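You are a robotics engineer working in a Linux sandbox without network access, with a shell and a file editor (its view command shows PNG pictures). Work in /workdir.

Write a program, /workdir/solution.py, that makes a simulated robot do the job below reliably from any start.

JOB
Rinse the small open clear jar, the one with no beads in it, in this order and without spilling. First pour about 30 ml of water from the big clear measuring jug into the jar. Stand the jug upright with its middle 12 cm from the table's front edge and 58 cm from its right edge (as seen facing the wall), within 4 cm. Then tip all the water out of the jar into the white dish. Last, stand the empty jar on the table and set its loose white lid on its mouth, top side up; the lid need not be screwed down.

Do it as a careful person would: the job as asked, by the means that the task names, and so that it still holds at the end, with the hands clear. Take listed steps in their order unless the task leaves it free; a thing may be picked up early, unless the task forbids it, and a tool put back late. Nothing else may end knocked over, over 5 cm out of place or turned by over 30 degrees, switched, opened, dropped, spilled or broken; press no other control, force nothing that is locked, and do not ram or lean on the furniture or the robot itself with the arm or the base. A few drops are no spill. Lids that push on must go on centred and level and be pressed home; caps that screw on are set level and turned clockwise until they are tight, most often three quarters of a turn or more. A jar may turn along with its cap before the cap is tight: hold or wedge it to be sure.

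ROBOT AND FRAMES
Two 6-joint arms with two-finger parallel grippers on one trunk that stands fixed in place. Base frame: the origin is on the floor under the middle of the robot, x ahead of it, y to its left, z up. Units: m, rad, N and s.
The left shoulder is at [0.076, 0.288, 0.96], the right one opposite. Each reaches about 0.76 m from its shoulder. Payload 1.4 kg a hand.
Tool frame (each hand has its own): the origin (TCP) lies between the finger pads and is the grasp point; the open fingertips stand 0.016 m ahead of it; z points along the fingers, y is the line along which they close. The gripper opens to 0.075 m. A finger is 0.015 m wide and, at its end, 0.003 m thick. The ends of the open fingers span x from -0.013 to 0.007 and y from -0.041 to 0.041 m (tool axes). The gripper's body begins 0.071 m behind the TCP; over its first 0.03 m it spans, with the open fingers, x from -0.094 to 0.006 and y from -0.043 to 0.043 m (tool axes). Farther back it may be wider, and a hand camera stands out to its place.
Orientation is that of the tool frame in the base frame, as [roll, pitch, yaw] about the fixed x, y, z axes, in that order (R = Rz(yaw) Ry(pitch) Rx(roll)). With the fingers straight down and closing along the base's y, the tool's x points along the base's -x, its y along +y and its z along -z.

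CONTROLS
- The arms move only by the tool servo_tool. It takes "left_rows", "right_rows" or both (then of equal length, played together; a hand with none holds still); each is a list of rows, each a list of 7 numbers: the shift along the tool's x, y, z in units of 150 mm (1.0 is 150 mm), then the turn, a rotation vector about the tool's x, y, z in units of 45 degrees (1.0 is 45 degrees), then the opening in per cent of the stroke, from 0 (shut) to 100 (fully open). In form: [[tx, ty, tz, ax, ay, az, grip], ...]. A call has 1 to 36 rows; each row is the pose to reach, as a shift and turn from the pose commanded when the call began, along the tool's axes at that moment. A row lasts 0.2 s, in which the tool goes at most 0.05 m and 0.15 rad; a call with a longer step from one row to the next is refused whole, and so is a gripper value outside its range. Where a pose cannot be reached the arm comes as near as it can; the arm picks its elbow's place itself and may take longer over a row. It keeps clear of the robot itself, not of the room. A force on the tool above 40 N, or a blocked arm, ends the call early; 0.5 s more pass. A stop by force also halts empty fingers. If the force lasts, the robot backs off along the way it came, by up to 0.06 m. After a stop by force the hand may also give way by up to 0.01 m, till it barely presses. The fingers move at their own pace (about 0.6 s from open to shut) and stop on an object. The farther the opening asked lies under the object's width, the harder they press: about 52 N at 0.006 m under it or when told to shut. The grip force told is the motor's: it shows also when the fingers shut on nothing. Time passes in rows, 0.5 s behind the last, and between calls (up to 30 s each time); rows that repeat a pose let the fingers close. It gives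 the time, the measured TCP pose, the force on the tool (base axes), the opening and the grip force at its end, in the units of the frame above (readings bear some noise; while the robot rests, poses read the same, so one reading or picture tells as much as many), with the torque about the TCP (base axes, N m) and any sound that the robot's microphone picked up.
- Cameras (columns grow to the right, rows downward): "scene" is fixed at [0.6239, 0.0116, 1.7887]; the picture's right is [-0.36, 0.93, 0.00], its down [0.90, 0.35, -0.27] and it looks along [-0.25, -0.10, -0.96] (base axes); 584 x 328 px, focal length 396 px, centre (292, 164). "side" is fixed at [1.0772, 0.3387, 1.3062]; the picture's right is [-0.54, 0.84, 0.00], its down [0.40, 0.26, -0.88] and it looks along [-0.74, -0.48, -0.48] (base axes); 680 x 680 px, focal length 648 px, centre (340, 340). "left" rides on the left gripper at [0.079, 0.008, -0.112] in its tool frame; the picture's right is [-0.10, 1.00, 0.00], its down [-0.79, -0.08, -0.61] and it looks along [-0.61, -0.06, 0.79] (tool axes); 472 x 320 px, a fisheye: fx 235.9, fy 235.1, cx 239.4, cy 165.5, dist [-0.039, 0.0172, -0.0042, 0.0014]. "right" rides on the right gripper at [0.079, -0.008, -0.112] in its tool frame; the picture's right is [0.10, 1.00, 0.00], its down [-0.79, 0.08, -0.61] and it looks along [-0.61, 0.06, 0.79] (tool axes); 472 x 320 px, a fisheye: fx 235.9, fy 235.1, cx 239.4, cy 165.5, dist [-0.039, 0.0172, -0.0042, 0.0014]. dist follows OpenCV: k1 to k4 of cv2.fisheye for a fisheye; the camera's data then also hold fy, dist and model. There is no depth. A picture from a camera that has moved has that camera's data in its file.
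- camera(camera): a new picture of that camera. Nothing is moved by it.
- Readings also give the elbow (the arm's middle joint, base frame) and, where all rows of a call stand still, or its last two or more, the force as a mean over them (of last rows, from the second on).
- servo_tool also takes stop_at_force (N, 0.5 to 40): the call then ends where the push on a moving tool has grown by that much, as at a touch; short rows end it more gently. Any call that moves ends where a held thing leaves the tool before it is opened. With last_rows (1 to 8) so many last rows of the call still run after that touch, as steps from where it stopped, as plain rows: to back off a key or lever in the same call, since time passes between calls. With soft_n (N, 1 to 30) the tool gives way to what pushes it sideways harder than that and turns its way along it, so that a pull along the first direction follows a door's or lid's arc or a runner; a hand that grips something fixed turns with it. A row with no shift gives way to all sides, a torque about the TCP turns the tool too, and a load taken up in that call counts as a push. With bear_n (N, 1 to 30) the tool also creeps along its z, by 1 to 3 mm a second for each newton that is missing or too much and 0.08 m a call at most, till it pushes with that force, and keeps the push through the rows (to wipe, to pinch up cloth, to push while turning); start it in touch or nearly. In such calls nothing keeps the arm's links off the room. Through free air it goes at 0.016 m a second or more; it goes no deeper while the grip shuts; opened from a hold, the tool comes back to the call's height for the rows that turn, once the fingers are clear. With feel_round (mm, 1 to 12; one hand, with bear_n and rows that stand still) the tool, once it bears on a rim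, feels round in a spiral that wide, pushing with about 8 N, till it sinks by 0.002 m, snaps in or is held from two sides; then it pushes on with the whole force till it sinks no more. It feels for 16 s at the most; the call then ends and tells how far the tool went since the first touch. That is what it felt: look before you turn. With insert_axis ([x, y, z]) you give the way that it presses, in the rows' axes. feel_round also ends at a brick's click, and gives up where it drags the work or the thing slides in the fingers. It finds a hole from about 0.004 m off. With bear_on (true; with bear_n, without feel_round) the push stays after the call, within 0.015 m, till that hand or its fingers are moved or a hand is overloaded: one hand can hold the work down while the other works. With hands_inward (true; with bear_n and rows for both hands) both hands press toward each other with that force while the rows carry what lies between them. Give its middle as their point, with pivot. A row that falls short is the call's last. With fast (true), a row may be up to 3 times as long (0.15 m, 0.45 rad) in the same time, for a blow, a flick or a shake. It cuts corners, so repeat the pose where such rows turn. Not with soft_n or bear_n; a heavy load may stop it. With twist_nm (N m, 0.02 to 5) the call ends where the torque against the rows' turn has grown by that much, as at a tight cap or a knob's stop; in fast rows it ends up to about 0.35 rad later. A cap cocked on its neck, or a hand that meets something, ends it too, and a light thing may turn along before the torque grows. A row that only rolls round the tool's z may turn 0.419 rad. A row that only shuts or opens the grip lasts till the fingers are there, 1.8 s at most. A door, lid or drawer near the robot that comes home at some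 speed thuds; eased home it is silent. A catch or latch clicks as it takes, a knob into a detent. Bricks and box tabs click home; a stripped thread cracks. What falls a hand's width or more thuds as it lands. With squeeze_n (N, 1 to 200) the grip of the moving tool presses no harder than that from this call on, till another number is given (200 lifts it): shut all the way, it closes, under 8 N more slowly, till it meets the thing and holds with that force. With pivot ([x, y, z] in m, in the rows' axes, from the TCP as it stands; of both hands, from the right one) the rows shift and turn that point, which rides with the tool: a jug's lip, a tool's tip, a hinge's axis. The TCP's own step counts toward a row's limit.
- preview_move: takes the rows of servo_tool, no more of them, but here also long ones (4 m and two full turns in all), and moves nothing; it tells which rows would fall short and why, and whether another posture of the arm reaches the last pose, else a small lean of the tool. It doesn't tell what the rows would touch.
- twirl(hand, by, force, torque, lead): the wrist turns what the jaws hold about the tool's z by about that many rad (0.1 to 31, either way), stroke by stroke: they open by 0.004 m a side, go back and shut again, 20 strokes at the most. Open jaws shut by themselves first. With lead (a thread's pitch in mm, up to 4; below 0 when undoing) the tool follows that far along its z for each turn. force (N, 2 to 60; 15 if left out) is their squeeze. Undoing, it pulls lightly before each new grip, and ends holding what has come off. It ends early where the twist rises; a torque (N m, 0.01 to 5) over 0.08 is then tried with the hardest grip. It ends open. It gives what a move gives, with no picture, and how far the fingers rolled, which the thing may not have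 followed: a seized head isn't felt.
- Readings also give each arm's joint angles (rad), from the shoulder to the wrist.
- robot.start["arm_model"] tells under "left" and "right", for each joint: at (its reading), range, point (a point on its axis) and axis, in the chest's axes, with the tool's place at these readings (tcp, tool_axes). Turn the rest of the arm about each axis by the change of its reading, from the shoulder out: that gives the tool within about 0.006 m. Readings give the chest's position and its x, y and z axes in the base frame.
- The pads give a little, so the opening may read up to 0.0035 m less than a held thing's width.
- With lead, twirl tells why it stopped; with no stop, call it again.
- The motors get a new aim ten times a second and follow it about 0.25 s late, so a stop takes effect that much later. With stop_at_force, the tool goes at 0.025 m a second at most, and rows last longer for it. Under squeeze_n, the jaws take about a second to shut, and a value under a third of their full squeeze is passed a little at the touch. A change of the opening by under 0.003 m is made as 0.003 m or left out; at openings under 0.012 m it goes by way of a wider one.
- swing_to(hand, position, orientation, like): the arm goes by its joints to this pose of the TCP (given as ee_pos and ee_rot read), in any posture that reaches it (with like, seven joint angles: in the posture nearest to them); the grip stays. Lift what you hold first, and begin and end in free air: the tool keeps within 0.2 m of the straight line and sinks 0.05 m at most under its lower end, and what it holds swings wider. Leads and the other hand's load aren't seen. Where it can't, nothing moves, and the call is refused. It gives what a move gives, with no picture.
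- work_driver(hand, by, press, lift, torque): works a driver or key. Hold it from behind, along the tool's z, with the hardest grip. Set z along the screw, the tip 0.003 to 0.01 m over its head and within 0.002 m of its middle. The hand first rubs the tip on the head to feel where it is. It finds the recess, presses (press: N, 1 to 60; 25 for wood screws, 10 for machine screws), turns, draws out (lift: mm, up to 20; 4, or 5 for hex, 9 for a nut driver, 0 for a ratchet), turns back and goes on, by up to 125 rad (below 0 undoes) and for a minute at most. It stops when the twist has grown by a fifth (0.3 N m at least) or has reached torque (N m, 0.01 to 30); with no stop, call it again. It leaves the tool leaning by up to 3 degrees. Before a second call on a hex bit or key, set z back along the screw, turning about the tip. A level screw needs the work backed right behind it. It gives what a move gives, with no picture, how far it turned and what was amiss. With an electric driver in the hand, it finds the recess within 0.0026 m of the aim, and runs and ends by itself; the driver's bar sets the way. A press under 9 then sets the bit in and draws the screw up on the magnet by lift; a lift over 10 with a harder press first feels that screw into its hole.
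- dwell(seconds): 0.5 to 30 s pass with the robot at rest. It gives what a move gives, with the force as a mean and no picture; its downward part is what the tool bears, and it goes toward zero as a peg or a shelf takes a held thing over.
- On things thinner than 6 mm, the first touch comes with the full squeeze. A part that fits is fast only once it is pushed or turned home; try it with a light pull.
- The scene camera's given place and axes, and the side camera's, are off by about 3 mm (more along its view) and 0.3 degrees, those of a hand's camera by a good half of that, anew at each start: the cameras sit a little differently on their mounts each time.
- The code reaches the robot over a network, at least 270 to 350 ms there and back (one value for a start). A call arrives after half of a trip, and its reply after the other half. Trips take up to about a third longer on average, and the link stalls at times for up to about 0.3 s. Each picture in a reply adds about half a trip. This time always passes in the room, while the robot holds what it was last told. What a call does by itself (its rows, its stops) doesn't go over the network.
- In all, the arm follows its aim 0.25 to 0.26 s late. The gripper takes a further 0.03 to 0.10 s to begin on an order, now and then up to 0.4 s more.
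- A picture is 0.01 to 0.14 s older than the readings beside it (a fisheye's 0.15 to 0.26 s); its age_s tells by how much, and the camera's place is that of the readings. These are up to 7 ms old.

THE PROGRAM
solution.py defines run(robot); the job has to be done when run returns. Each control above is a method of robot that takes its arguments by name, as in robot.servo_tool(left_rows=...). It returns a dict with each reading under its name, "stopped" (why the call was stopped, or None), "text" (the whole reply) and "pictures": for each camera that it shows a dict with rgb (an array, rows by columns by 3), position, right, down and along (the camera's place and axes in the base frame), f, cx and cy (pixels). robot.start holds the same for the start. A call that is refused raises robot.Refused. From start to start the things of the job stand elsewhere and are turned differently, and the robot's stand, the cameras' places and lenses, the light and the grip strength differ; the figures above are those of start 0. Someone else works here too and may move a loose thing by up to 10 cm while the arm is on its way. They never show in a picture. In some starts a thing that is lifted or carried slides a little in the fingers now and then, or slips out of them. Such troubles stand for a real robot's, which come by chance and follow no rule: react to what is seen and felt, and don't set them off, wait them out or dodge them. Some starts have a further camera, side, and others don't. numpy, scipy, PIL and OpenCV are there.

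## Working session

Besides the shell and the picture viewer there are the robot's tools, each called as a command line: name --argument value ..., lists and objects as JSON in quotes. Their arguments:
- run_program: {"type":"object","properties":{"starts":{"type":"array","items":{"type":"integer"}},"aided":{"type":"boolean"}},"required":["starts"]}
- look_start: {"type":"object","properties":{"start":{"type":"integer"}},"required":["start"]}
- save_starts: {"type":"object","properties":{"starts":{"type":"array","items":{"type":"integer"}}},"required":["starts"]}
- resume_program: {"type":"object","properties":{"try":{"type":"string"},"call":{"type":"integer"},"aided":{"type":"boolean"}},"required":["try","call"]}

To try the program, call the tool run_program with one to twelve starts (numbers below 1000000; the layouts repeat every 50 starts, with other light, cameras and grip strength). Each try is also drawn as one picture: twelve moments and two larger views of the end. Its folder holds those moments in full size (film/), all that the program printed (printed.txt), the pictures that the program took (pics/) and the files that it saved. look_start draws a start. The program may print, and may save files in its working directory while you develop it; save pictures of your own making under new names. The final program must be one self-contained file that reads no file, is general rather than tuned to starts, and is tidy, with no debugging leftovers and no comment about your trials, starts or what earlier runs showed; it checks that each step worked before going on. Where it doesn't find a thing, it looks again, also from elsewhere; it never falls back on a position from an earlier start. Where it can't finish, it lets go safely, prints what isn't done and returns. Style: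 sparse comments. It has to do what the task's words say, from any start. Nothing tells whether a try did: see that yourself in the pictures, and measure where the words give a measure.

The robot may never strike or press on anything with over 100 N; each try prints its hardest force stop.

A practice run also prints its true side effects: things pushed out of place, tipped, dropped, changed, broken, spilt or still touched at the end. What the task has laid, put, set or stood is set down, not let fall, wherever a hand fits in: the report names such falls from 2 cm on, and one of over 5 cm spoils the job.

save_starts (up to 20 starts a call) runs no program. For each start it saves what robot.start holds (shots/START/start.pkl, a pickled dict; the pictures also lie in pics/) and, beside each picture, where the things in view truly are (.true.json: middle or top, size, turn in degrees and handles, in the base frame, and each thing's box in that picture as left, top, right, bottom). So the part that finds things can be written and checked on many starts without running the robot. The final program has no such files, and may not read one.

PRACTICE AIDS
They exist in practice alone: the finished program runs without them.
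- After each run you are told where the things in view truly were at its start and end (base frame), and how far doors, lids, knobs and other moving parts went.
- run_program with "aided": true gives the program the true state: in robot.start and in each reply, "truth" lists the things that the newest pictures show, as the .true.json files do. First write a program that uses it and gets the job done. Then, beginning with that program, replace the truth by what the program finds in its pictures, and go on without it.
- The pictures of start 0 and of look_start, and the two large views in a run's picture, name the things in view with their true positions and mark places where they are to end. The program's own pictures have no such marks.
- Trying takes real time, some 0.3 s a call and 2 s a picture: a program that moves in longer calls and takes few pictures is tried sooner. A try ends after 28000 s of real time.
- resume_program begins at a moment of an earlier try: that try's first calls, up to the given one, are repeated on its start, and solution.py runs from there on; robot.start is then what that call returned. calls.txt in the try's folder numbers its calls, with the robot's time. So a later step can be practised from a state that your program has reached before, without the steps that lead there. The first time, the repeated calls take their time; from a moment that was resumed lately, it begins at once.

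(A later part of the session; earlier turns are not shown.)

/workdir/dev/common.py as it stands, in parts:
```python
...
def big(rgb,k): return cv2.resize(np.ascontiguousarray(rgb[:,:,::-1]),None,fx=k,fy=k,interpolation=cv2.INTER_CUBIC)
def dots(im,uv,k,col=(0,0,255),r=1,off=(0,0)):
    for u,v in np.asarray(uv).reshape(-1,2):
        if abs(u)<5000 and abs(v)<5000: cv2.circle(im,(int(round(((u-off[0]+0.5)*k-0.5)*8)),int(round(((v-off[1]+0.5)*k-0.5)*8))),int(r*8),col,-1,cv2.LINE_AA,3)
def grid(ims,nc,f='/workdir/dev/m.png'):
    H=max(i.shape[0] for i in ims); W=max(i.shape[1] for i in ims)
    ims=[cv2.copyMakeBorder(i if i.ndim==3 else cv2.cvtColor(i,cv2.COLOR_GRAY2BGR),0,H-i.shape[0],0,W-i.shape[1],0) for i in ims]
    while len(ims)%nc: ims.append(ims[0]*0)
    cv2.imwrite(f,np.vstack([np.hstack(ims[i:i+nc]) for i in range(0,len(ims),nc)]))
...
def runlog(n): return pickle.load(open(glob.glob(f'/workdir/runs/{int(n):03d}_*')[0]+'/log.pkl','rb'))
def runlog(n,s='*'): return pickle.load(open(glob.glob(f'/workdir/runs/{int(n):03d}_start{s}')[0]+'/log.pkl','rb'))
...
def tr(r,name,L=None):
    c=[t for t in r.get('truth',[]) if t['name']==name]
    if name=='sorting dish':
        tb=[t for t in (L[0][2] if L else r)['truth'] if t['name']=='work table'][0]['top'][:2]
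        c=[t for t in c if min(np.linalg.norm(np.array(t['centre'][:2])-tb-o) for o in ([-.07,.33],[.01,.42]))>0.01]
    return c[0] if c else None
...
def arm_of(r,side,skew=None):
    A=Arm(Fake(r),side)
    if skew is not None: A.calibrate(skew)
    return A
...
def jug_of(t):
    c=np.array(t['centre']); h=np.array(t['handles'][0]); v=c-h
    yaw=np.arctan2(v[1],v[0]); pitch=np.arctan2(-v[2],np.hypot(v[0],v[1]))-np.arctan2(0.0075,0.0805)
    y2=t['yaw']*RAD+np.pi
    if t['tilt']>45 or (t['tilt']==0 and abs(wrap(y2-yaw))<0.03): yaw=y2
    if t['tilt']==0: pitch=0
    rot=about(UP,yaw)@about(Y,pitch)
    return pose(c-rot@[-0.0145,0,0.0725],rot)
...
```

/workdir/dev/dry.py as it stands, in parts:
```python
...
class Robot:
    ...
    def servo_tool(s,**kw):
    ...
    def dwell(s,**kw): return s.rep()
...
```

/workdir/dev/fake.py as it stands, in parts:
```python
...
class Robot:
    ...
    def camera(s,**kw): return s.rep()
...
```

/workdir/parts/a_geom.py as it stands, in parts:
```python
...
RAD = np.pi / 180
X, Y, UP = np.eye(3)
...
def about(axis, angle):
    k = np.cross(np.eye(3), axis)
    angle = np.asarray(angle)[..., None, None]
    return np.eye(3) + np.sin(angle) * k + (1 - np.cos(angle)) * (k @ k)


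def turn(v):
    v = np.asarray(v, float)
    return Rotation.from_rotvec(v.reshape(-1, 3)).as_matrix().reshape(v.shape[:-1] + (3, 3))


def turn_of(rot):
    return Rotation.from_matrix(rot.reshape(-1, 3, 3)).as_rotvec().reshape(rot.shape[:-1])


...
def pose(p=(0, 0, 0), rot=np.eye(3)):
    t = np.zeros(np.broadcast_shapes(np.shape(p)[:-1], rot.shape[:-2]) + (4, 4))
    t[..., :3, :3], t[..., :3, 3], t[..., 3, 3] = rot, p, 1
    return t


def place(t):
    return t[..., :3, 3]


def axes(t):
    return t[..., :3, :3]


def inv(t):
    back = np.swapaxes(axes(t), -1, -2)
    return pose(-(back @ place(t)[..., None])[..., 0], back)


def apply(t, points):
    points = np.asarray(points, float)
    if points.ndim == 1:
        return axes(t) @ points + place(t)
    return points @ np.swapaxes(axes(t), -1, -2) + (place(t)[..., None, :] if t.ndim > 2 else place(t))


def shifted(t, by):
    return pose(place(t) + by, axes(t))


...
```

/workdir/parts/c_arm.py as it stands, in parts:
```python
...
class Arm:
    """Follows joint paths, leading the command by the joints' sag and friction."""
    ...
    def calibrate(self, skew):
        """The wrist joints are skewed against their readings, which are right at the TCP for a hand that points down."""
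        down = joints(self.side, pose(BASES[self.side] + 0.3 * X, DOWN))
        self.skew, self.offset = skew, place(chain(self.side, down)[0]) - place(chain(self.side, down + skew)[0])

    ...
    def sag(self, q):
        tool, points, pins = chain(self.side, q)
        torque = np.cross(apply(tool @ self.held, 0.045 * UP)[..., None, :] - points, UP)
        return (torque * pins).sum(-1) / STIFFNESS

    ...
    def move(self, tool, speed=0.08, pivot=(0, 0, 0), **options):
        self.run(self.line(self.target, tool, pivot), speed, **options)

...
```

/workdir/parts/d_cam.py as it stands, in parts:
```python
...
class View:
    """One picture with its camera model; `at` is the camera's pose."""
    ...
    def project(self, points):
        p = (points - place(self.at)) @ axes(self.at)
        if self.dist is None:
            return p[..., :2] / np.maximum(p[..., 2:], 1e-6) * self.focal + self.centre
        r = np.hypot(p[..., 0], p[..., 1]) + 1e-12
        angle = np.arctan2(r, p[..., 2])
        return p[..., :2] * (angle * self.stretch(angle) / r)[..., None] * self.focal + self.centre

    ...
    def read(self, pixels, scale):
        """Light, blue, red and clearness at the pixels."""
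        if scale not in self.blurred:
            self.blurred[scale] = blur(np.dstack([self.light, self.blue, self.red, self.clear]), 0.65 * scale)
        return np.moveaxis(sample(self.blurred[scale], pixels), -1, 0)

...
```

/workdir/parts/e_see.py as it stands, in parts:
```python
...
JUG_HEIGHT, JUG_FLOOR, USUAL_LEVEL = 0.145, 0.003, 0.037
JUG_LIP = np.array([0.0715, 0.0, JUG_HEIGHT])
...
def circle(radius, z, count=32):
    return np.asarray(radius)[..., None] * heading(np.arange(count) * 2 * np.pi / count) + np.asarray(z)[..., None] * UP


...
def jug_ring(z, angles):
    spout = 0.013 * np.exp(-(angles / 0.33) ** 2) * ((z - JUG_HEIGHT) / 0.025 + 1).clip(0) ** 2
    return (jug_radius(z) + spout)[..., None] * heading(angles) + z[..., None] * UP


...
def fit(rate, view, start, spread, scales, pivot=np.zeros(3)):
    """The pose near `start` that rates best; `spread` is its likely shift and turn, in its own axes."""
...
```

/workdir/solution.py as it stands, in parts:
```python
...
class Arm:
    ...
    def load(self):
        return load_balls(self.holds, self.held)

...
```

```bash
cd /workdir && ls runs/016_start0; head -40 runs/016_start21/log.txt | cut -c1-170; echo; cat runs/016_start0/log.txt | grep -v survey | cut -c1-170 | head -70
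```

```text
calls.txt
film
film.png
log.pkl
log.txt
pics
printed.txt
solution.py
13 t30 survey {'jar': [-0.0, -3.0, -0.0], 'lid': [-1.0, -3.0, -0.0], 'dish': [-1.0, -4.0, -1.0], 'jug': [-2.0, -4.0, -0.0]}
13 t30 skew [-3.6  0.9  1.4] [-3.3  4.5 -3.5] edges 0.351 -0.740
15 t38 confirm jug True 0.61 [ 4.5  0.4 -2. ]
17 t42 confirm jug True 0.59 [ 3.2  1.7 -5.1]
17 t42 jug [1.3 1.7 1.4] yaw -0.2 level 0.0351 onset 62.2
19 t48 confirm jar True 0.54 [ 3.5 -4.6 -0. ]
22 t57 reach jug track [-1.2  0.1 -0.5]
25 t62 lift jug right w 0.0194 weight 6.3 track [ 3.6 -1.1  7.3]
27 t70 TROUBLE in watch_jug : the jug was not seen over the jar
34 t92 set_down [ 446. -100.  760.]
37 t101 survey {'jar': [4.0, -5.0, -0.0], 'lid': [-1.0, -3.0, -0.0], 'dish': [-1.0, -4.0, -1.0], 'jug': [-8.0, 7.0, 1.0]}
37 t101 == end recover
39 t108 confirm jar True 0.59 [ 1.5 -3.3  1.2]
42 t120 reach jug track [-2.  -0.1 -2. ]
45 t125 lift jug right w 0.0192 weight 5.5 track [4.4 1.2 7.9]
47 t131 TROUBLE in watch_jug : the jug was not seen over the jar
54 t153 set_down [ 446. -100.  760.]
57 t162 survey {'jar': [1.0, -3.0, 1.0], 'lid': [-1.0, -3.0, -0.0], 'dish': [-1.0, -4.0, -1.0], 'jug': [-9.0, 7.0, 1.0]}
57 t162 == end recover
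59 t169 confirm jar True 0.59 [ 1.8 -3.6  0.8]
62 t180 reach jug track [-1.   0.3 -0.4]
65 t186 lift jug right w 0.0192 weight 5.0 track [4.  1.6 7.9]
67 t191 TROUBLE in watch_jug : the jug was not seen over the jar
74 t213 set_down [ 446. -100.  760.]
77 t222 survey {'jar': [2.0, -4.0, 1.0], 'lid': [-1.0, -3.0, -0.0], 'dish': [-1.0, -4.0, -1.0], 'jug': [-8.0, 4.0, 1.0]}
77 t222 == end recover
79 t229 confirm jar True 0.60 [ 1.4 -3.3  1.2]
82 t240 reach jug track [-1.5 -0.  -0.6]
85 t246 lift jug right w 0.0194 weight 5.1 track [5.2 1.3 7.1]
87 t251 TROUBLE in watch_jug : the jug was not seen over the jar
94 t273 set_down [ 446. -100.  760.]
97 t282 survey {'jar': [1.0, -3.0, 1.0], 'lid': [-1.0, -3.0, -0.0], 'dish': [-1.0, -4.0, -1.0], 'jug': [-8.0, 4.0, 1.0]}
97 t282 == end recover
99 t289 confirm jar True 0.56 [ 1.  -2.5  1.3]
102 t300 reach jug track [-0.8 -0.4 -0.2]
105 t306 lift jug right w 0.0200 weight 5.2 track [4.9 2.  8.6]
107 t311 TROUBLE in watch_jug : the jug was not seen over the jar
114 t333 set_down [ 446. -100.  760.]
117 t342 survey {'jar': [1.0, -3.0, 1.0], 'lid': [-1.0, -3.0, -0.0], 'dish': [-1.0, -4.0, -1.0], 'jug': [-12.0, 4.0, 1.0]}
117 t342 == end recover

13 t30 skew [-2.5  0.7 -2.7] [-1.3 -1.4  0.8] edges 0.397 -0.748
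15 t37 confirm jug True 0.61 [ 1.   0.3 -1.5]
17 t41 confirm jug True 0.60 [ 2.2  0.5 -3.4]
17 t41 jug [ 1.2  0.8 -2.1] yaw 0.7 level 0.0358 onset 62.2
20 t51 reach jug track [ 1.1 -1.1  1.8]
23 t56 lift jug right w 0.0079 weight 6.1 track [ 0.9 -0.6  0.3]
29 t76 set_down [ 563.4 -281.8  757.4]
31 t80 confirm jug True 0.64 [ 1.9  1.8 -3.3]
33 t84 confirm jug True 0.59 [ 3.8  0.3 -4.1]
33 t84 jug [ 0.2  1.1 -1.4] yaw -0.0 level 0.0374 onset 61.4
33 t84 == end turn_jug
36 t96 confirm jar True 0.54 [ 2.3 -1.8  0.6]
37 t100 reach jar track [-0.8  0.4  1. ]
39 t105 lift jar left w 0.0443 weight 0.0 track [-2.3  0.  -8.9]
43 t116 set_down [452. -40. 760.]
43 t116 == end move_jar
45 t119 confirm jar True 0.58 [ 0.1 -4.8  2.7]
48 t128 reach jug track [-0.1 -0.3 -1.6]
51 t134 lift jug right w 0.0192 weight 5.8 track [4.3 1.8 7.9]
53 t140 TROUBLE in watch_jug : the jug was not seen over the jar
60 t163 set_down [ 492. -140.  760.]
63 t171 == end recover
65 t179 confirm jar True 0.53 [ 0.2 -2.7  3.6]
68 t189 reach jug track [ 0.  -0.5  0.4]
71 t195 lift jug right w 0.0196 weight 5.9 track [2.9 2.3 6.1]
73 t200 TROUBLE in watch_jug : the jug was not seen over the jar
80 t223 set_down [ 492. -140.  760.]
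83 t231 == end recover
85 t238 confirm jar True 0.61 [ 1.5 -4.   2.8]
88 t248 reach jug track [-0.6  0.3 -1.1]
91 t254 lift jug right w 0.0194 weight 5.7 track [3.4 2.1 7.2]
93 t260 TROUBLE in watch_jug : the jug was not seen over the jar
100 t282 set_down [ 492. -140.  760.]
103 t290 == end recover
105 t298 confirm jar True 0.60 [ 2.  -4.6  2.5]
108 t308 reach jug track [ 0.4 -0.2  0.9]
111 t314 lift jug right w 0.0197 weight 6.1 track [3.2 1.9 6. ]
112 t318 !! stopped in row 18 (right hand): the held thing left the tool; the commanded pose is now the measured one fill/pour
112 t318 SOUND heard: thud
112 t318 TROUBLE in fill : the right arm stopped: it lost the jug
118 t335 == end recover
128 t367 TROUBLE in fill : the jug was not found
131 t370 == end recover
141 t402 TROUBLE in fill : the jug was not found
144 t404 == end recover
```

View /workdir/runs/016_start0/film.png

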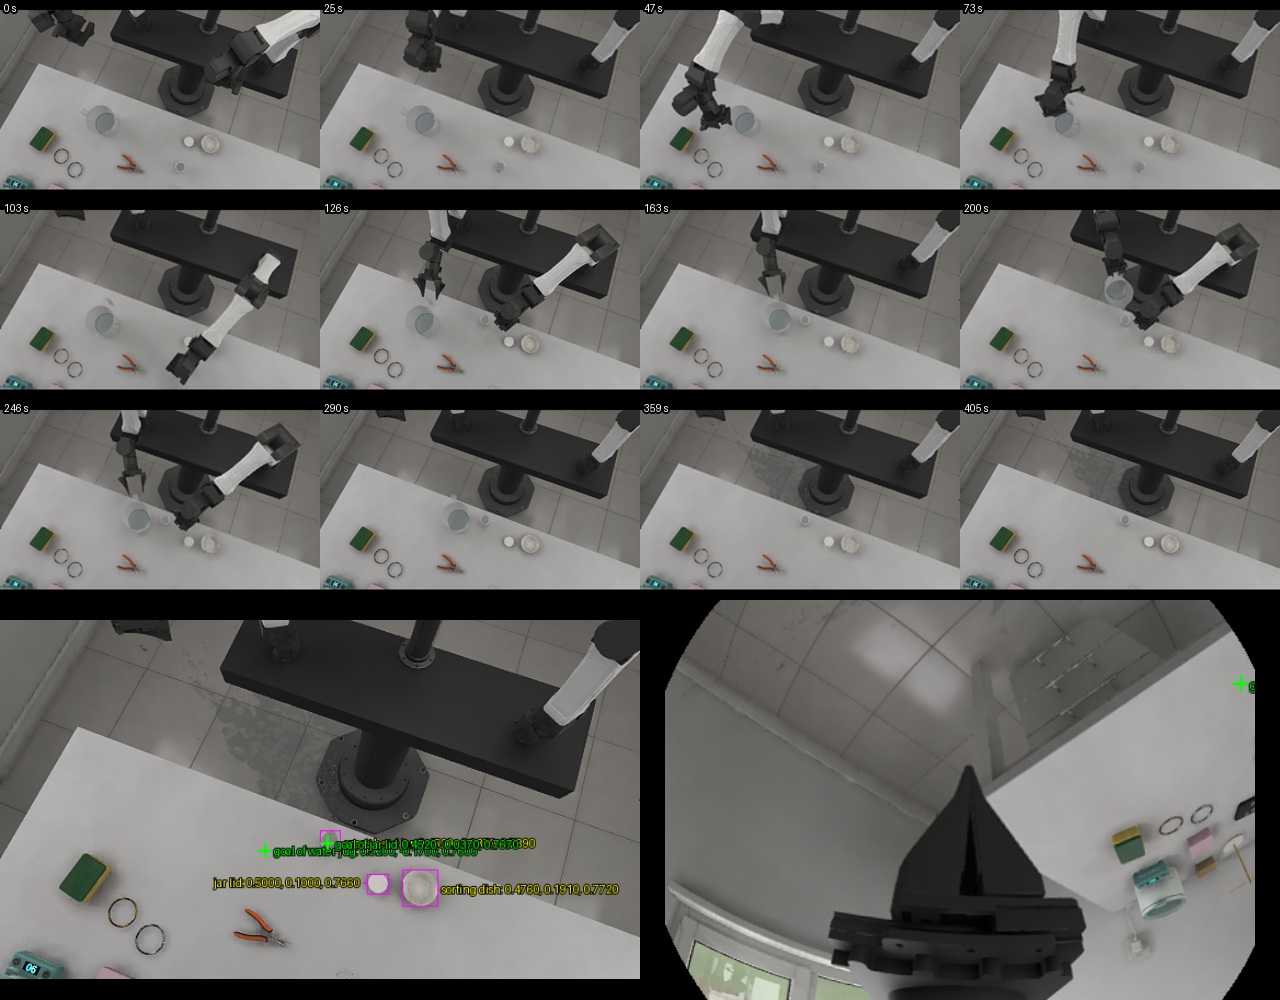

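```bash
cd /workdir && cat > /tmp/a.py <<'EOF'
exec(open('dev/common.py').read())
L=runlog(16,0)
for i in (109,110,111,112,113):
    n,kw,r,nt=L[i]; print(i,n,{k:(len(v) if isinstance(v,list) else v) for k,v in kw.items()}); 
    if i in(111,112): print(r['text'][:1200])
    t=tr(r,'water jug',L); print(t and (t['centre'],t['tilt']))
print(np.round(np.array(L[112][1]['right_rows'])[:20:2],2))
ims=[]
for s,i in((21,27),(0,53)):
    L=runlog(16,s); n,kw,r,nt=L[i]; a=nt['arms']['left']; A=arm_of(L[i-1][2],'left',a['skew']); A.q=a['q']; A.reading=a['reading']; A.width=a['width']
    v=View(r['pictures']['left'],A); J=nt['arms']['right']['tool']@nt['arms']['right']['held']; T=jug_of(tr(r,'water jug',L))
    im=big(v.rgb,1.5)
    for P,c in((J,(0,0,255)),(T,(0,255,0))):
        dots(im,v.project(apply(P,jug_ring(np.array(JUG_HEIGHT),np.linspace(-np.pi,np.pi,60)))),1.5,c,0.7); dots(im,v.project(apply(P,circle(.0505,.002,40))),1.5,c,0.7)
    print(apply(J,JUG_LIP)-apply(T,JUG_LIP),np.arccos(J[2,2])/RAD,np.arccos(T[2,2])/RAD)
    grip=place(inv(nt['arms']['right']['held']))
    S,sc=fit(rate_jug_edges,v,J,np.array([0.005, 0.004, 0.005, 0.015, 0.04, 0.03]),(3.,2.,1.),grip); print(sc,apply(S,JUG_LIP)-apply(T,JUG_LIP))
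    ims.append(im)
grid(ims,2)
EOF
python3 /tmp/a.py
```

```text
109 servo_tool {'right_rows': 1, 'squeeze_n': 200}
([0.48, -0.151, 0.833], 1)
110 servo_tool {'right_rows': 8}
([0.481, -0.151, 0.833], 1)
111 servo_tool {'right_rows': 5}
clock: 313.8
left_ee_pos: [0.4499, 0.0411, 0.8435]
left_ee_rot: [-3.096, 0.656, 2.705]
left_force: [-0.2, 0.0, 1.3]
left_ft_torque: [0.05, 0.02, 0.05]
left_gripper_width: 0.0
left_finger_force: 10.5
left_joint angles: [0.592, 0.48, 0.0, 1.888, 0.117, 1.62, 0.122]
left_elbow: [0.1781, 0.2209, 1.1939]
right_ee_pos: [0.4289, -0.1765, 0.8767]
right_ee_rot: [3.044, 1.251, -2.688]
right_force: [-1.0, -0.5, -7.7]
right_ft_torque: [-0.09, 0.21, 0.03]
right_gripper_width: 0.0197
right_finger_force: 52.5
right_joint angles: [0.185, 0.178, 0.0, 2.731, -1.0, 1.218, -0.089]
right_elbow: [0.1259, -0.288, 1.2198]
right joints allow a turn about the tool's z of: [2.094, -1.92]
chest position: [0.0001, -0.0, 0.9599]
chest axes: [[1.0, 0.0, -0.0001], [0.0, 1.0, 0.0], [0.0001, 0.0, 1.0]]
([0.483, -0.15, 0.855], 1)
112 servo_tool {'right_rows': 22}
clock: 318.0
left_ee_pos: [0.4498, 0.0411, 0.8433]
left_ee_rot: [-3.096, 0.654, 2.705]
left_force: [-0.2, -0.8, 1.2]
left_ft_torque: [0.05, 0.03, 0.08]
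left_gripper_width: 0.0
left_finger_force: 9.9
left_joint angles: [0.592, 0.482, 0.0, 1.888, 0.117, 1.62, 0.122]
left_elbow: [0.1781, 0.2209, 1.1939]
right_ee_pos: [0.3395, -0.136, 0.9485]
right_ee_rot: [3.116, 0.803, -2.567]
right_force: [2.9, -0.2, -0.5]
right_ft_torque: [0.04, -0.03, 0.1]
right_gripper_width: 0.0
right_finger_force: 40.1
right_joint angles: [0.496, -0.314, 0.0, 2.381, 0.276, 1.487, -0.056]
right_elbow: [0.0061, -0.3291, 1.211]
right joints allow a turn about the tool's z of: [2.094, -2.094]
chest position: [-0.0, -0.0, 0.9599]
chest axes: [[1.0, 0.0, 0.0], [0.0, 1.0, 0.0], [0.0, 0.0, 1.0]]
heard: thud
stopped in row 18 (right hand): the held thing left the tool; the commanded pose is now the measured one
([0.611, 0.22, 0.063], 83)
113 servo_tool {'left_rows': 6}
([1.102, 0.874, 0.067], 86)
[[-0.    0.   -0.   -0.    0.    0.    0.  ]
 [-0.08 -0.   -0.02  0.    0.    0.    0.  ]
 [-0.2   0.03 -0.07 -0.    0.04 -0.01  0.  ]
 [-0.22  0.11 -0.14 -0.01  0.14 -0.    0.  ]
 [-0.22  0.2  -0.22 -0.02  0.26  0.01  0.  ]
 [-0.21  0.3  -0.3  -0.03  0.39  0.02  0.  ]
 [-0.2   0.4  -0.39 -0.05  0.52  0.03  0.  ]
 [-0.18  0.5  -0.46 -0.06  0.64  0.04  0.  ]
 [-0.13  0.58 -0.52 -0.07  0.77  0.04  0.  ]
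 [-0.12  0.64 -0.57 -0.08  0.86  0.04  0.  ]]
[0.0002 0.0079 0.0167] 36.22741795436247 41.522395960418855
0.3174233711879501 [-0.0048  0.0022  0.0085]
[-0.0023  0.007  -0.0005] 36.092582909719326 36.28337025722889
0.3721270614116563 [-0.0037 -0.0001  0.0057]
```

View /workdir/dev/m.png

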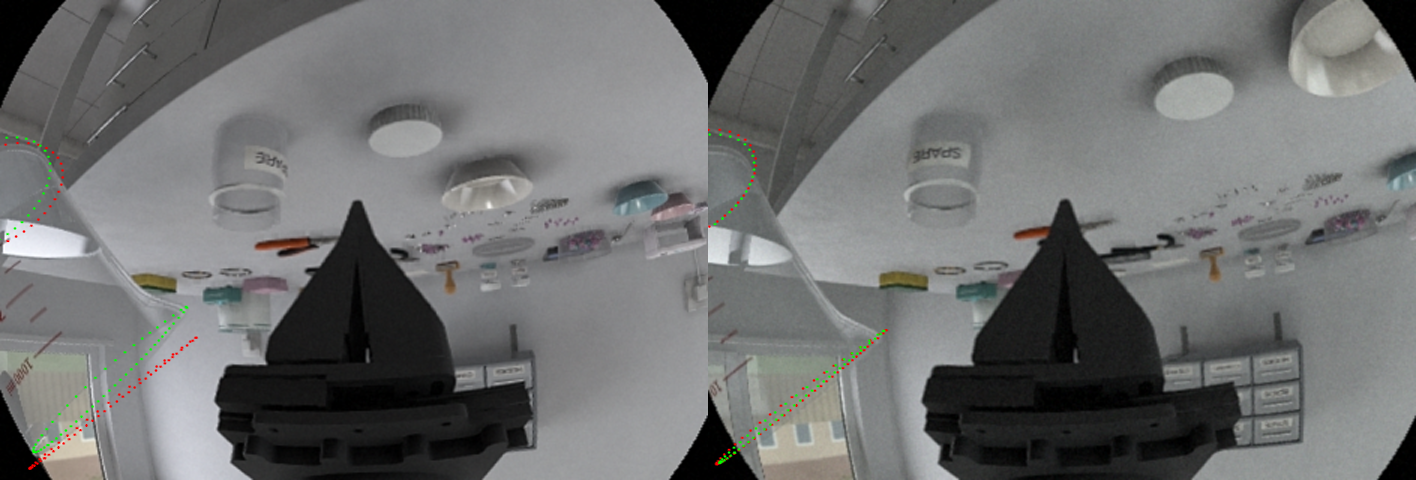

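```bash
cd /workdir && cat > /tmp/a.py <<'EOF'
exec(open('dev/common.py').read())
np.set_printoptions(precision=1)
for s in(21,0):
    L=runlog(16,s); last=None; out=''
    for i,(n,kw,r,nt) in enumerate(L):
        if 'right_ee_pos' not in r or i==0: continue
        a=nt['arms']['right']; t=tr(r,'water jug',L)
        if (a['holds']=='jug' or 'squeeze_n' in kw) and t and 'right_rows' in kw:
            A=arm_of(r,'right',a['skew']); G=inv(jug_of(t))@A.tool
            if 'squeeze_n' in kw: out+='\n%d F%.0f: '%(i,r['right_finger_force'])
            out+='[%.0f %.0f %.1f|%d] '%(G[0,3]*1e3,G[2,3]*1e3,np.arctan2(G[0,2],-G[2,2])/RAD,t['tilt'])
    print(s,out)
EOF
python3 /tmp/a.py; sed -n 108,116p runs/016_start0/calls.txt | cut -c1-200
```

```text
21 
23 F50: [-76 99 71.9|1] [-75 100 71.8|1] [-75 101 72.5|1] [-79 101 76.7|41] [-75 102 77.1|4] [-76 101 77.3|3] [-76 101 75.9|2] 
43 F49: [-76 96 70.8|2] [-76 97 71.2|2] [-76 97 71.4|3] [-81 97 70.9|37] [-77 97 70.8|1] [-77 97 70.9|1] [-77 97 70.9|1] 
63 F50: [-76 99 70.5|2] [-76 100 71.4|2] [-76 100 71.6|3] [-80 99 71.4|37] [-76 100 71.4|1] [-77 100 71.5|2] [-77 99 70.7|2] 
83 F51: [-78 98 71.0|1] [-78 99 71.5|2] [-77 99 70.8|3] [-83 98 71.4|37] [-78 99 71.4|1] [-78 99 70.9|1] [-78 98 71.7|1] 
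103 F50: [-79 97 71.7|1] [-75 109 75.3|2] [-74 110 75.2|2] [-79 109 75.7|41] [-76 110 75.8|4] [-75 109 75.8|2] [-75 109 75.4|2] 
123 F50: [-80 98 71.2|2] [-80 100 71.3|2] [-80 100 71.3|3] [-85 99 71.8|37] [-81 99 72.1|2] [-81 100 71.5|2] [-80 99 71.3|1] 
0 
21 F52: [-36 117 34.1|1] [-35 118 34.6|1] [-35 119 34.6|2] [-32 118 34.2|1] [-33 119 33.8|3] [-33 119 33.9|3] [-34 117 33.6|2] 
49 F51: [-76 95 71.8|0] [-75 97 72.2|0] [-76 98 72.2|1] [-75 97 71.9|36] [-75 97 71.9|0] [-75 96 72.0|0] [-76 95 71.7|0] 
69 F51: [-74 98 72.3|0] [-74 100 72.6|0] [-74 101 73.0|0] [-74 102 72.0|36] [-72 100 74.5|2] [-73 100 74.8|2] [-74 99 74.3|1] 
89 F52: [-74 97 71.7|1] [-72 99 71.7|1] [-72 99 72.2|1] [-72 102 74.8|40] [-72 101 76.2|4] [-70 101 78.6|4] [-71 99 77.8|3] 
109 F53: [-74 98 71.7|1] [-74 100 72.3|1] [-75 100 72.5|1] [464 833 -43.6|83] 
108 308.0 s servo_tool
109 309.4 s servo_tool
110 311.9 s servo_tool
111 313.8 s servo_tool
112 318.0 s servo_tool
113 320.0 s servo_tool
114 325.7 s servo_tool
115 327.1 s servo_tool
116 329.4 s servo_tool
```

```bash
cd /workdir && python3 - <<'EOF'
import pickle
L=pickle.load(open('runs/016_start0/log.pkl','rb'))
rows=L[112][1]['right_rows']
open('solution.py','w').write('''
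ROWS=%r
def run(robot):
    r=robot.servo_tool(right_rows=ROWS)
    print(r['stopped'],r['clock'],r['right_gripper_width'],r['right_ee_pos'])
'''%rows)
EOF
```

```text
(no output)
```

resume_program --try "016_start0" --call 111 --aided true

```text
start 0: the program ran to its end; ended at 319 s after 1 calls; force stops 0; side effects: jug tipped; spilled 242 ml or g; jug was dropped, not set down; something was spilt; picture: runs/017_start0/film.png
truly, at the start (base frame, m): water jug middle [0.561, -0.297, 0.832], turned -95.0 degrees; spare bead jar middle [0.619, 0.098, 0.789], turned -128.0 degrees; work table top [0.8, 0.0, 0.76], turned -90.0 degrees; sorting dish middle [0.476, 0.191, 0.772], turned -60.0 degrees; jar lid middle [0.5, 0.1, 0.766], turned -90.0 degrees
truly, at the end (base frame, m): water jug middle [0.123, -0.305, 0.048], turned -89.0 degrees; spare bead jar middle [0.452, -0.037, 0.789], turned -128.0 degrees; work table top [0.8, 0.0, 0.76], turned -90.0 degrees; sorting dish middle [0.476, 0.191, 0.772], turned -60.0 degrees; jar lid middle [0.5, 0.1, 0.766], turned -90.0 degrees; round-nose pliers handle middle [0.682, -0.105, 0.766], turned to -0.0 degrees (shut 0.0, open 15.0); round-nose pliers middle [0.707, -0.102, 0.766], turned -90.0 degrees; ear hook middle [0.755, 0.076, 0.761], turned -29.0 degrees; ear hook middle [0.743, 0.155, 0.761], turned -35.0 degrees; ear hook middle [0.771, 0.05, 0.761], turned -5.0 degrees; ear hook middle [0.77, 0.045, 0.761], turned -92.0 degrees; bead link middle [0.772, 0.063, 0.763], turned 66.0 degrees; ear hook middle [0.77, 0.019, 0.761], turned -166.0 degrees; bead drop middle [0.831, 0.025, 0.763], turned to -101.1 degrees (shut -125.0, open 125.0); bead earring middle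 [0.832, 0.011, 0.761], turned -117.0 degrees; sorting dish middle [0.73, 0.33, 0.772], turned -90.0 degrees
truly, parts that move: round-nose pliers handle turns from 0 (shut) to 15 (open) degrees: -0 at the start, -0 to -0 on the way, -0 at the end; cleaner time key slides from 0 (shut) to 2 (open) mm: -0 at the start, -0 to -0 on the way, -0 at the end; bead drop turns from -125 (shut) to 125 (open) degrees: -101.1 at the start, -101.1 to -101.1 on the way, -101.1 at the end; bead drop turns from -125 (shut) to 125 (open) degrees: -101.1 at the start, -101.1 to -101.1 on the way, -101.1 at the end; bead drop turns from -125 (shut) to 125 (open) degrees: -67.2 at the start, -67.2 to -67.2 on the way, -67.2 at the end
stopped in row 17 (right hand): the held thing left the tool; the commanded pose is now the measured one 318.4 0.0 [0.3409, -0.1373, 0.949]
```

```bash
cd /workdir && python3 - <<'EOF'
import pickle
L=pickle.load(open('runs/016_start0/log.pkl','rb'))
rows=L[112][1]['right_rows']
src=open('parts/a_geom.py').read()+'''
ROWS=np.array(%r)
def run(robot):
    P=pose(ROWS[:,:3]*0.15,turn(ROWS[:,3:6]*np.pi/4)); prev=np.eye(4)
    for k in range(3):
        r=robot.dwell(seconds=3); t=[t for t in robot.camera(camera='scene')['truth'] if t['name']=='water jug'][0]; print('dwell',r['right_gripper_width'],t['centre'],t['tilt'])
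    for i in range(1,22,2):
        D=inv(prev)@P[i-1:i+1]; prev=P[i]
        r=robot.servo_tool(right_rows=np.hstack([place(D)/0.15,turn_of(axes(D))/(np.pi/4),np.zeros((2,1))]).tolist())
        t=[t for t in robot.camera(camera='right')['truth'] if t['name']=='water jug']
        print(i,r['right_gripper_width'],r['right_finger_force'],r['right_force'],round(r['right_ee_rot'][1]/RAD),t and (t[0]['centre'],t[0]['tilt']))
        if r['stopped']: break
'''%rows
open('solution.py','w').write(src)
EOF
```

```text
(no output)
```

resume_program --try "016_start0" --call 111 --aided true

```text
start 0: the program ran to its end; ended at 340 s after 20 calls; force stops 0; side effects: jug tipped; spilled 241 ml or g; jug is still touched; jug was dropped, not set down; something was spilt; picture: runs/018_start0/film.png
truly, at the start (base frame, m): water jug middle [0.561, -0.297, 0.832], turned -95.0 degrees; spare bead jar middle [0.619, 0.098, 0.789], turned -128.0 degrees; work table top [0.8, 0.0, 0.76], turned -90.0 degrees; sorting dish middle [0.476, 0.191, 0.772], turned -60.0 degrees; jar lid middle [0.5, 0.1, 0.766], turned -90.0 degrees
truly, at the end (base frame, m): water jug middle [0.181, -0.076, 0.112], turned 165.0 degrees; spare bead jar middle [0.452, -0.037, 0.789], turned -128.0 degrees; work table top [0.8, 0.0, 0.76], turned -90.0 degrees; sorting dish middle [0.476, 0.191, 0.772], turned -60.0 degrees; jar lid middle [0.5, 0.1, 0.766], turned -90.0 degrees; round-nose pliers handle middle [0.682, -0.105, 0.766], turned to -0.0 degrees (shut 0.0, open 15.0); round-nose pliers middle [0.707, -0.102, 0.766], turned -90.0 degrees; ear hook middle [0.755, 0.076, 0.761], turned -29.0 degrees; ear hook middle [0.743, 0.155, 0.761], turned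 -35.0 degrees; ear hook middle [0.771, 0.05, 0.761], turned -5.0 degrees; ear hook middle [0.77, 0.045, 0.761], turned -92.0 degrees; bead link middle [0.772, 0.063, 0.763], turned 66.0 degrees; ear hook middle [0.77, 0.019, 0.761], turned -166.0 degrees; bead drop middle [0.831, 0.025, 0.763], turned to -101.1 degrees (shut -125.0, open 125.0); bead earring middle [0.832, 0.011, 0.761], turned -117.0 degrees; sorting dish middle [0.73, 0.33, 0.772], turned -90.0 degrees
truly, parts that move: round-nose pliers handle turns from 0 (shut) to 15 (open) degrees: -0 at the start, -0 to -0 on the way, -0 at the end; bead drop turns from -125 (shut) to 125 (open) degrees: -101.1 at the start, -101.1 to -101.1 on the way, -101.1 at the end
dwell 0.0196 [0.483, -0.15, 0.856] 1
dwell 0.0196 [0.483, -0.15, 0.857] 1
dwell 0.0196 [0.483, -0.15, 0.857] 1
1 0.0196 52.2 [0.6, 0.5, -7.7] 72 ([0.482, -0.15, 0.861], 1)
3 0.0196 52.5 [-0.7, -1.6, -9.8] 72 ([0.48, -0.151, 0.877], 1)
5 0.0196 51.7 [2.8, -0.8, -8.4] 68 ([0.466, -0.148, 0.884], 3)
7 0.0196 52.2 [1.0, -0.9, -6.4] 63 ([0.447, -0.144, 0.882], 8)
9 0.0196 52.0 [1.0, -1.2, -5.4] 58 ([0.417, -0.144, 0.875], 20)
11 0.0195 51.8 [-2.9, -2.7, -8.2] 53 ([0.397, -0.141, 0.876], 25)
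13 0.0 39.8 [0.3, 0.1, -0.3] 52 ([0.181, -0.076, 0.112], 86)
```

```bash
cd /workdir && cat > dev/slip1.py <<'EOF'

np.set_printoptions(precision=1,suppress=True)
def _jug(t):
    c=np.array(t['centre']); h=np.array(t['handles'][0]); v=c-h
    yaw=np.arctan2(v[1],v[0]); pitch=np.arctan2(-v[2],np.hypot(v[0],v[1]))-np.arctan2(0.0075,0.0805)
    rot=about(UP,yaw)@about(Y,pitch)
    return pose(c-rot@[-0.0145,0,0.0725],rot)
def run(robot):
    A=Arm(robot,'right'); A.calibrate(np.array([0,0,0,-1.3,-1.4,0.8])*RAD); A.opening=0; A.weight=6; A.command=A.q+6*A.sag(A.q)
    class S:
        def servo_tool(s,**k): s.r=robot.servo_tool(**k); return s.r
    A.robot=S(); T=A.tool; prev=None
    for k in range(40):
        try: A.move(shifted(T,np.array([0.03,-0.04,0.0])*(1-k%2)),0.06)
        except Trouble as e: print(k,e); break
        r=A.robot.r; t=[t for t in r['truth'] if t['name']=='water jug'][0]; G=inv(_jug(t))@A.tool
        g=np.array([G[0,3]*1e3,G[2,3]*1e3,np.arctan2(G[0,2],-G[2,2])/RAD])
        if prev is None or abs(g-prev).max()>1.9 or k==39: print(k,r['clock'],g,t['tilt'],t['centre'][2],r['right_gripper_width']); prev=g
EOF
cat parts/a_geom.py parts/b_kin.py parts/c_arm.py dev/slip1.py > solution.py
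```

```text
(no output)
```

resume_program --try "016_start0" --call 111 --aided true

```text
start 0: the program ran to its end; ended at 413 s after 40 calls; force stops 0; side effects: jug is still touched; picture: runs/019_start0/film.png
truly, at the start (base frame, m): water jug middle [0.561, -0.297, 0.832], turned -95.0 degrees; spare bead jar middle [0.619, 0.098, 0.789], turned -128.0 degrees; work table top [0.8, 0.0, 0.76], turned -90.0 degrees; sorting dish middle [0.476, 0.191, 0.772], turned -60.0 degrees; jar lid middle [0.5, 0.1, 0.766], turned -90.0 degrees
truly, at the end (base frame, m): water jug middle [0.477, -0.149, 0.85], turned -151.0 degrees; spare bead jar middle [0.452, -0.037, 0.789], turned -128.0 degrees; work table top [0.8, 0.0, 0.76], turned -90.0 degrees; sorting dish middle [0.476, 0.191, 0.772], turned -60.0 degrees; jar lid middle [0.5, 0.1, 0.766], turned -90.0 degrees; round-nose pliers handle middle [0.682, -0.105, 0.766], turned to -0.0 degrees (shut 0.0, open 15.0); round-nose pliers middle [0.707, -0.102, 0.766], turned -90.0 degrees; ear hook middle [0.755, 0.076, 0.761], turned -29.0 degrees; ear hook middle [0.743, 0.155, 0.761], turned -35.0 degrees; ear hook middle [0.771, 0.05, 0.761], turned -5.0 degrees; ear hook middle [0.77, 0.045, 0.761], turned -92.0 degrees; bead link middle [0.772, 0.063, 0.763], turned 66.0 degrees; ear hook middle [0.77, 0.019, 0.761], turned -166.0 degrees; bead drop middle [0.831, 0.025, 0.763], turned to -101.1 degrees (shut -125.0, open 125.0); bead earring middle [0.832, 0.011, 0.761], turned -117.0 degrees; sorting dish middle [0.73, 0.33, 0.772], turned -90.0 degrees
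truly, parts that move: round-nose pliers handle turns from 0 (shut) to 15 (open) degrees: -0 at the start, -0 to -0 on the way, -0 at the end; bead drop turns from -125 (shut) to 125 (open) degrees: -101.1 at the start, -101.1 to -101.1 on the way, -101.1 at the end
0 316.2 [-74.3  99.7  71.5] 1 0.862 0.0196
26 380.8 [-73.1  99.5  76.4] 4 0.854 0.0195
39 413.1 [-72.6 100.6  76.9] 4 0.85 0.0194
```

```bash
cd /workdir && sed -i 's/for k in range(40):/for k in range(12):/; s/np.array(\[0.03,-0.04,0.0\])\*(1-k%2)/np.array([0.004,-0.018,0.0])*(k+1)/; s/if prev is None or abs(g-prev).max()>1.9 or k==39:/if 1:/' dev/slip1.py && cat parts/a_geom.py parts/b_kin.py parts/c_arm.py dev/slip1.py > solution.py
```

```text
(no output)
```

resume_program --try "016_start0" --call 111

```text
start 0: the program crashed; ended at 316 s after 1 calls; force stops 0; side effects: jug is still touched; picture: runs/020_start0/film.png
truly, at the start (base frame, m): water jug middle [0.561, -0.297, 0.832], turned -95.0 degrees; spare bead jar middle [0.619, 0.098, 0.789], turned -128.0 degrees; work table top [0.8, 0.0, 0.76], turned -90.0 degrees; sorting dish middle [0.476, 0.191, 0.772], turned -60.0 degrees; jar lid middle [0.5, 0.1, 0.766], turned -90.0 degrees
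truly, at the end (base frame, m): water jug middle [0.488, -0.168, 0.857], turned -153.0 degrees; spare bead jar middle [0.452, -0.037, 0.789], turned -128.0 degrees; work table top [0.8, 0.0, 0.76], turned -90.0 degrees; sorting dish middle [0.476, 0.191, 0.772], turned -60.0 degrees; jar lid middle [0.5, 0.1, 0.766], turned -90.0 degrees; round-nose pliers handle middle [0.682, -0.105, 0.766], turned to -0.0 degrees (shut 0.0, open 15.0); round-nose pliers middle [0.707, -0.102, 0.766], turned -90.0 degrees; ear hook middle [0.755, 0.076, 0.761], turned -29.0 degrees; ear hook middle [0.743, 0.155, 0.761], turned -35.0 degrees; ear hook middle [0.771, 0.05, 0.761], turned -5.0 degrees; ear hook middle [0.77, 0.045, 0.761], turned -92.0 degrees; bead link middle [0.772, 0.063, 0.763], turned 66.0 degrees; ear hook middle [0.77, 0.019, 0.761], turned -166.0 degrees; bead drop middle [0.831, 0.025, 0.763], turned to -101.1 degrees (shut -125.0, open 125.0); bead earring middle [0.832, 0.011, 0.761], turned -117.0 degrees; sorting dish middle [0.73, 0.33, 0.772], turned -90.0 degrees
truly, parts that move: round-nose pliers handle turns from 0 (shut) to 15 (open) degrees: -0 at the start, -0 to -0 on the way, -0 at the end; bead drop turns from -125 (shut) to 125 (open) degrees: -101.1 at the start, -101.1 to -101.1 on the way, -101.1 at the end
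Traceback (most recent call last):
  File "solution.py", line 329, in run
    r=A.robot.r; t=[t for t in r['truth'] if t['name']=='water jug'][0]; G=inv(_jug(t))@A.tool
                               ~^^^^^^^^^
KeyError: 'truth'
```

resume_program --try "016_start0" --call 111 --aided true

```text
start 0: the program ran to its end; ended at 334 s after 12 calls; force stops 0; side effects: jug is still touched; picture: runs/021_start0/film.png
truly, at the start (base frame, m): water jug middle [0.561, -0.297, 0.832], turned -95.0 degrees; spare bead jar middle [0.619, 0.098, 0.789], turned -128.0 degrees; work table top [0.8, 0.0, 0.76], turned -90.0 degrees; sorting dish middle [0.476, 0.191, 0.772], turned -60.0 degrees; jar lid middle [0.5, 0.1, 0.766], turned -90.0 degrees
truly, at the end (base frame, m): water jug middle [0.524, -0.358, 0.839], turned -148.0 degrees; spare bead jar middle [0.452, -0.037, 0.789], turned -128.0 degrees; work table top [0.8, 0.0, 0.76], turned -90.0 degrees; sorting dish middle [0.476, 0.191, 0.772], turned -60.0 degrees; jar lid middle [0.5, 0.1, 0.766], turned -90.0 degrees; round-nose pliers handle middle [0.682, -0.105, 0.766], turned to -0.0 degrees (shut 0.0, open 15.0); round-nose pliers middle [0.707, -0.102, 0.766], turned -90.0 degrees; sponge middle [0.73, -0.53, 0.776]; ear hook middle [0.755, 0.076, 0.761], turned -29.0 degrees; brass bangle middle [0.77, -0.42, 0.762], turned -90.0 degrees; ear hook middle [0.743, 0.155, 0.761], turned -35.0 degrees; ear hook middle [0.771, 0.05, 0.761], turned -5.0 degrees; ear hook middle [0.77, 0.045, 0.761], turned -92.0 degrees; bead link middle [0.772, 0.063, 0.763], turned 66.0 degrees; ear hook middle [0.77, 0.019, 0.761], turned -166.0 degrees; steel bangle middle [0.8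, -0.335, 0.762], turned -90.0 degrees
truly, parts that move: round-nose pliers handle turns from 0 (shut) to 15 (open) degrees: -0 at the start, -0 to -0 on the way, -0 at the end; bead drop turns from -125 (shut) to 125 (open) degrees: -101.1 at the start, -101.1 to -101.1 on the way, -101.1 at the end
0 315.4 [-74.1  99.6  72.6] 1 0.857 0.0196
1 317.0 [-75.2  99.3  72.2] 1 0.858 0.0196
2 318.7 [-75.   99.1  72.2] 1 0.86 0.0196
3 320.4 [-75.4  99.   72.3] 1 0.859 0.0196
4 322.0 [-75.2  99.4  71.3] 1 0.858 0.0196
5 323.8 [-71.8 118.2  84.6] 10 0.842 0.0215
6 325.4 [-72.1 118.   84.3] 10 0.842 0.0213
7 327.1 [-71.8 117.1  84.7] 9 0.842 0.0213
8 328.7 [-73.  117.3  84.4] 9 0.841 0.0212
9 330.4 [-73.3 117.3  82.4] 8 0.84 0.0212
10 332.1 [-74.4 117.4  81.3] 7 0.839 0.0212
11 333.8 [-74.8 116.9  80.3] 6 0.839 0.0211
```

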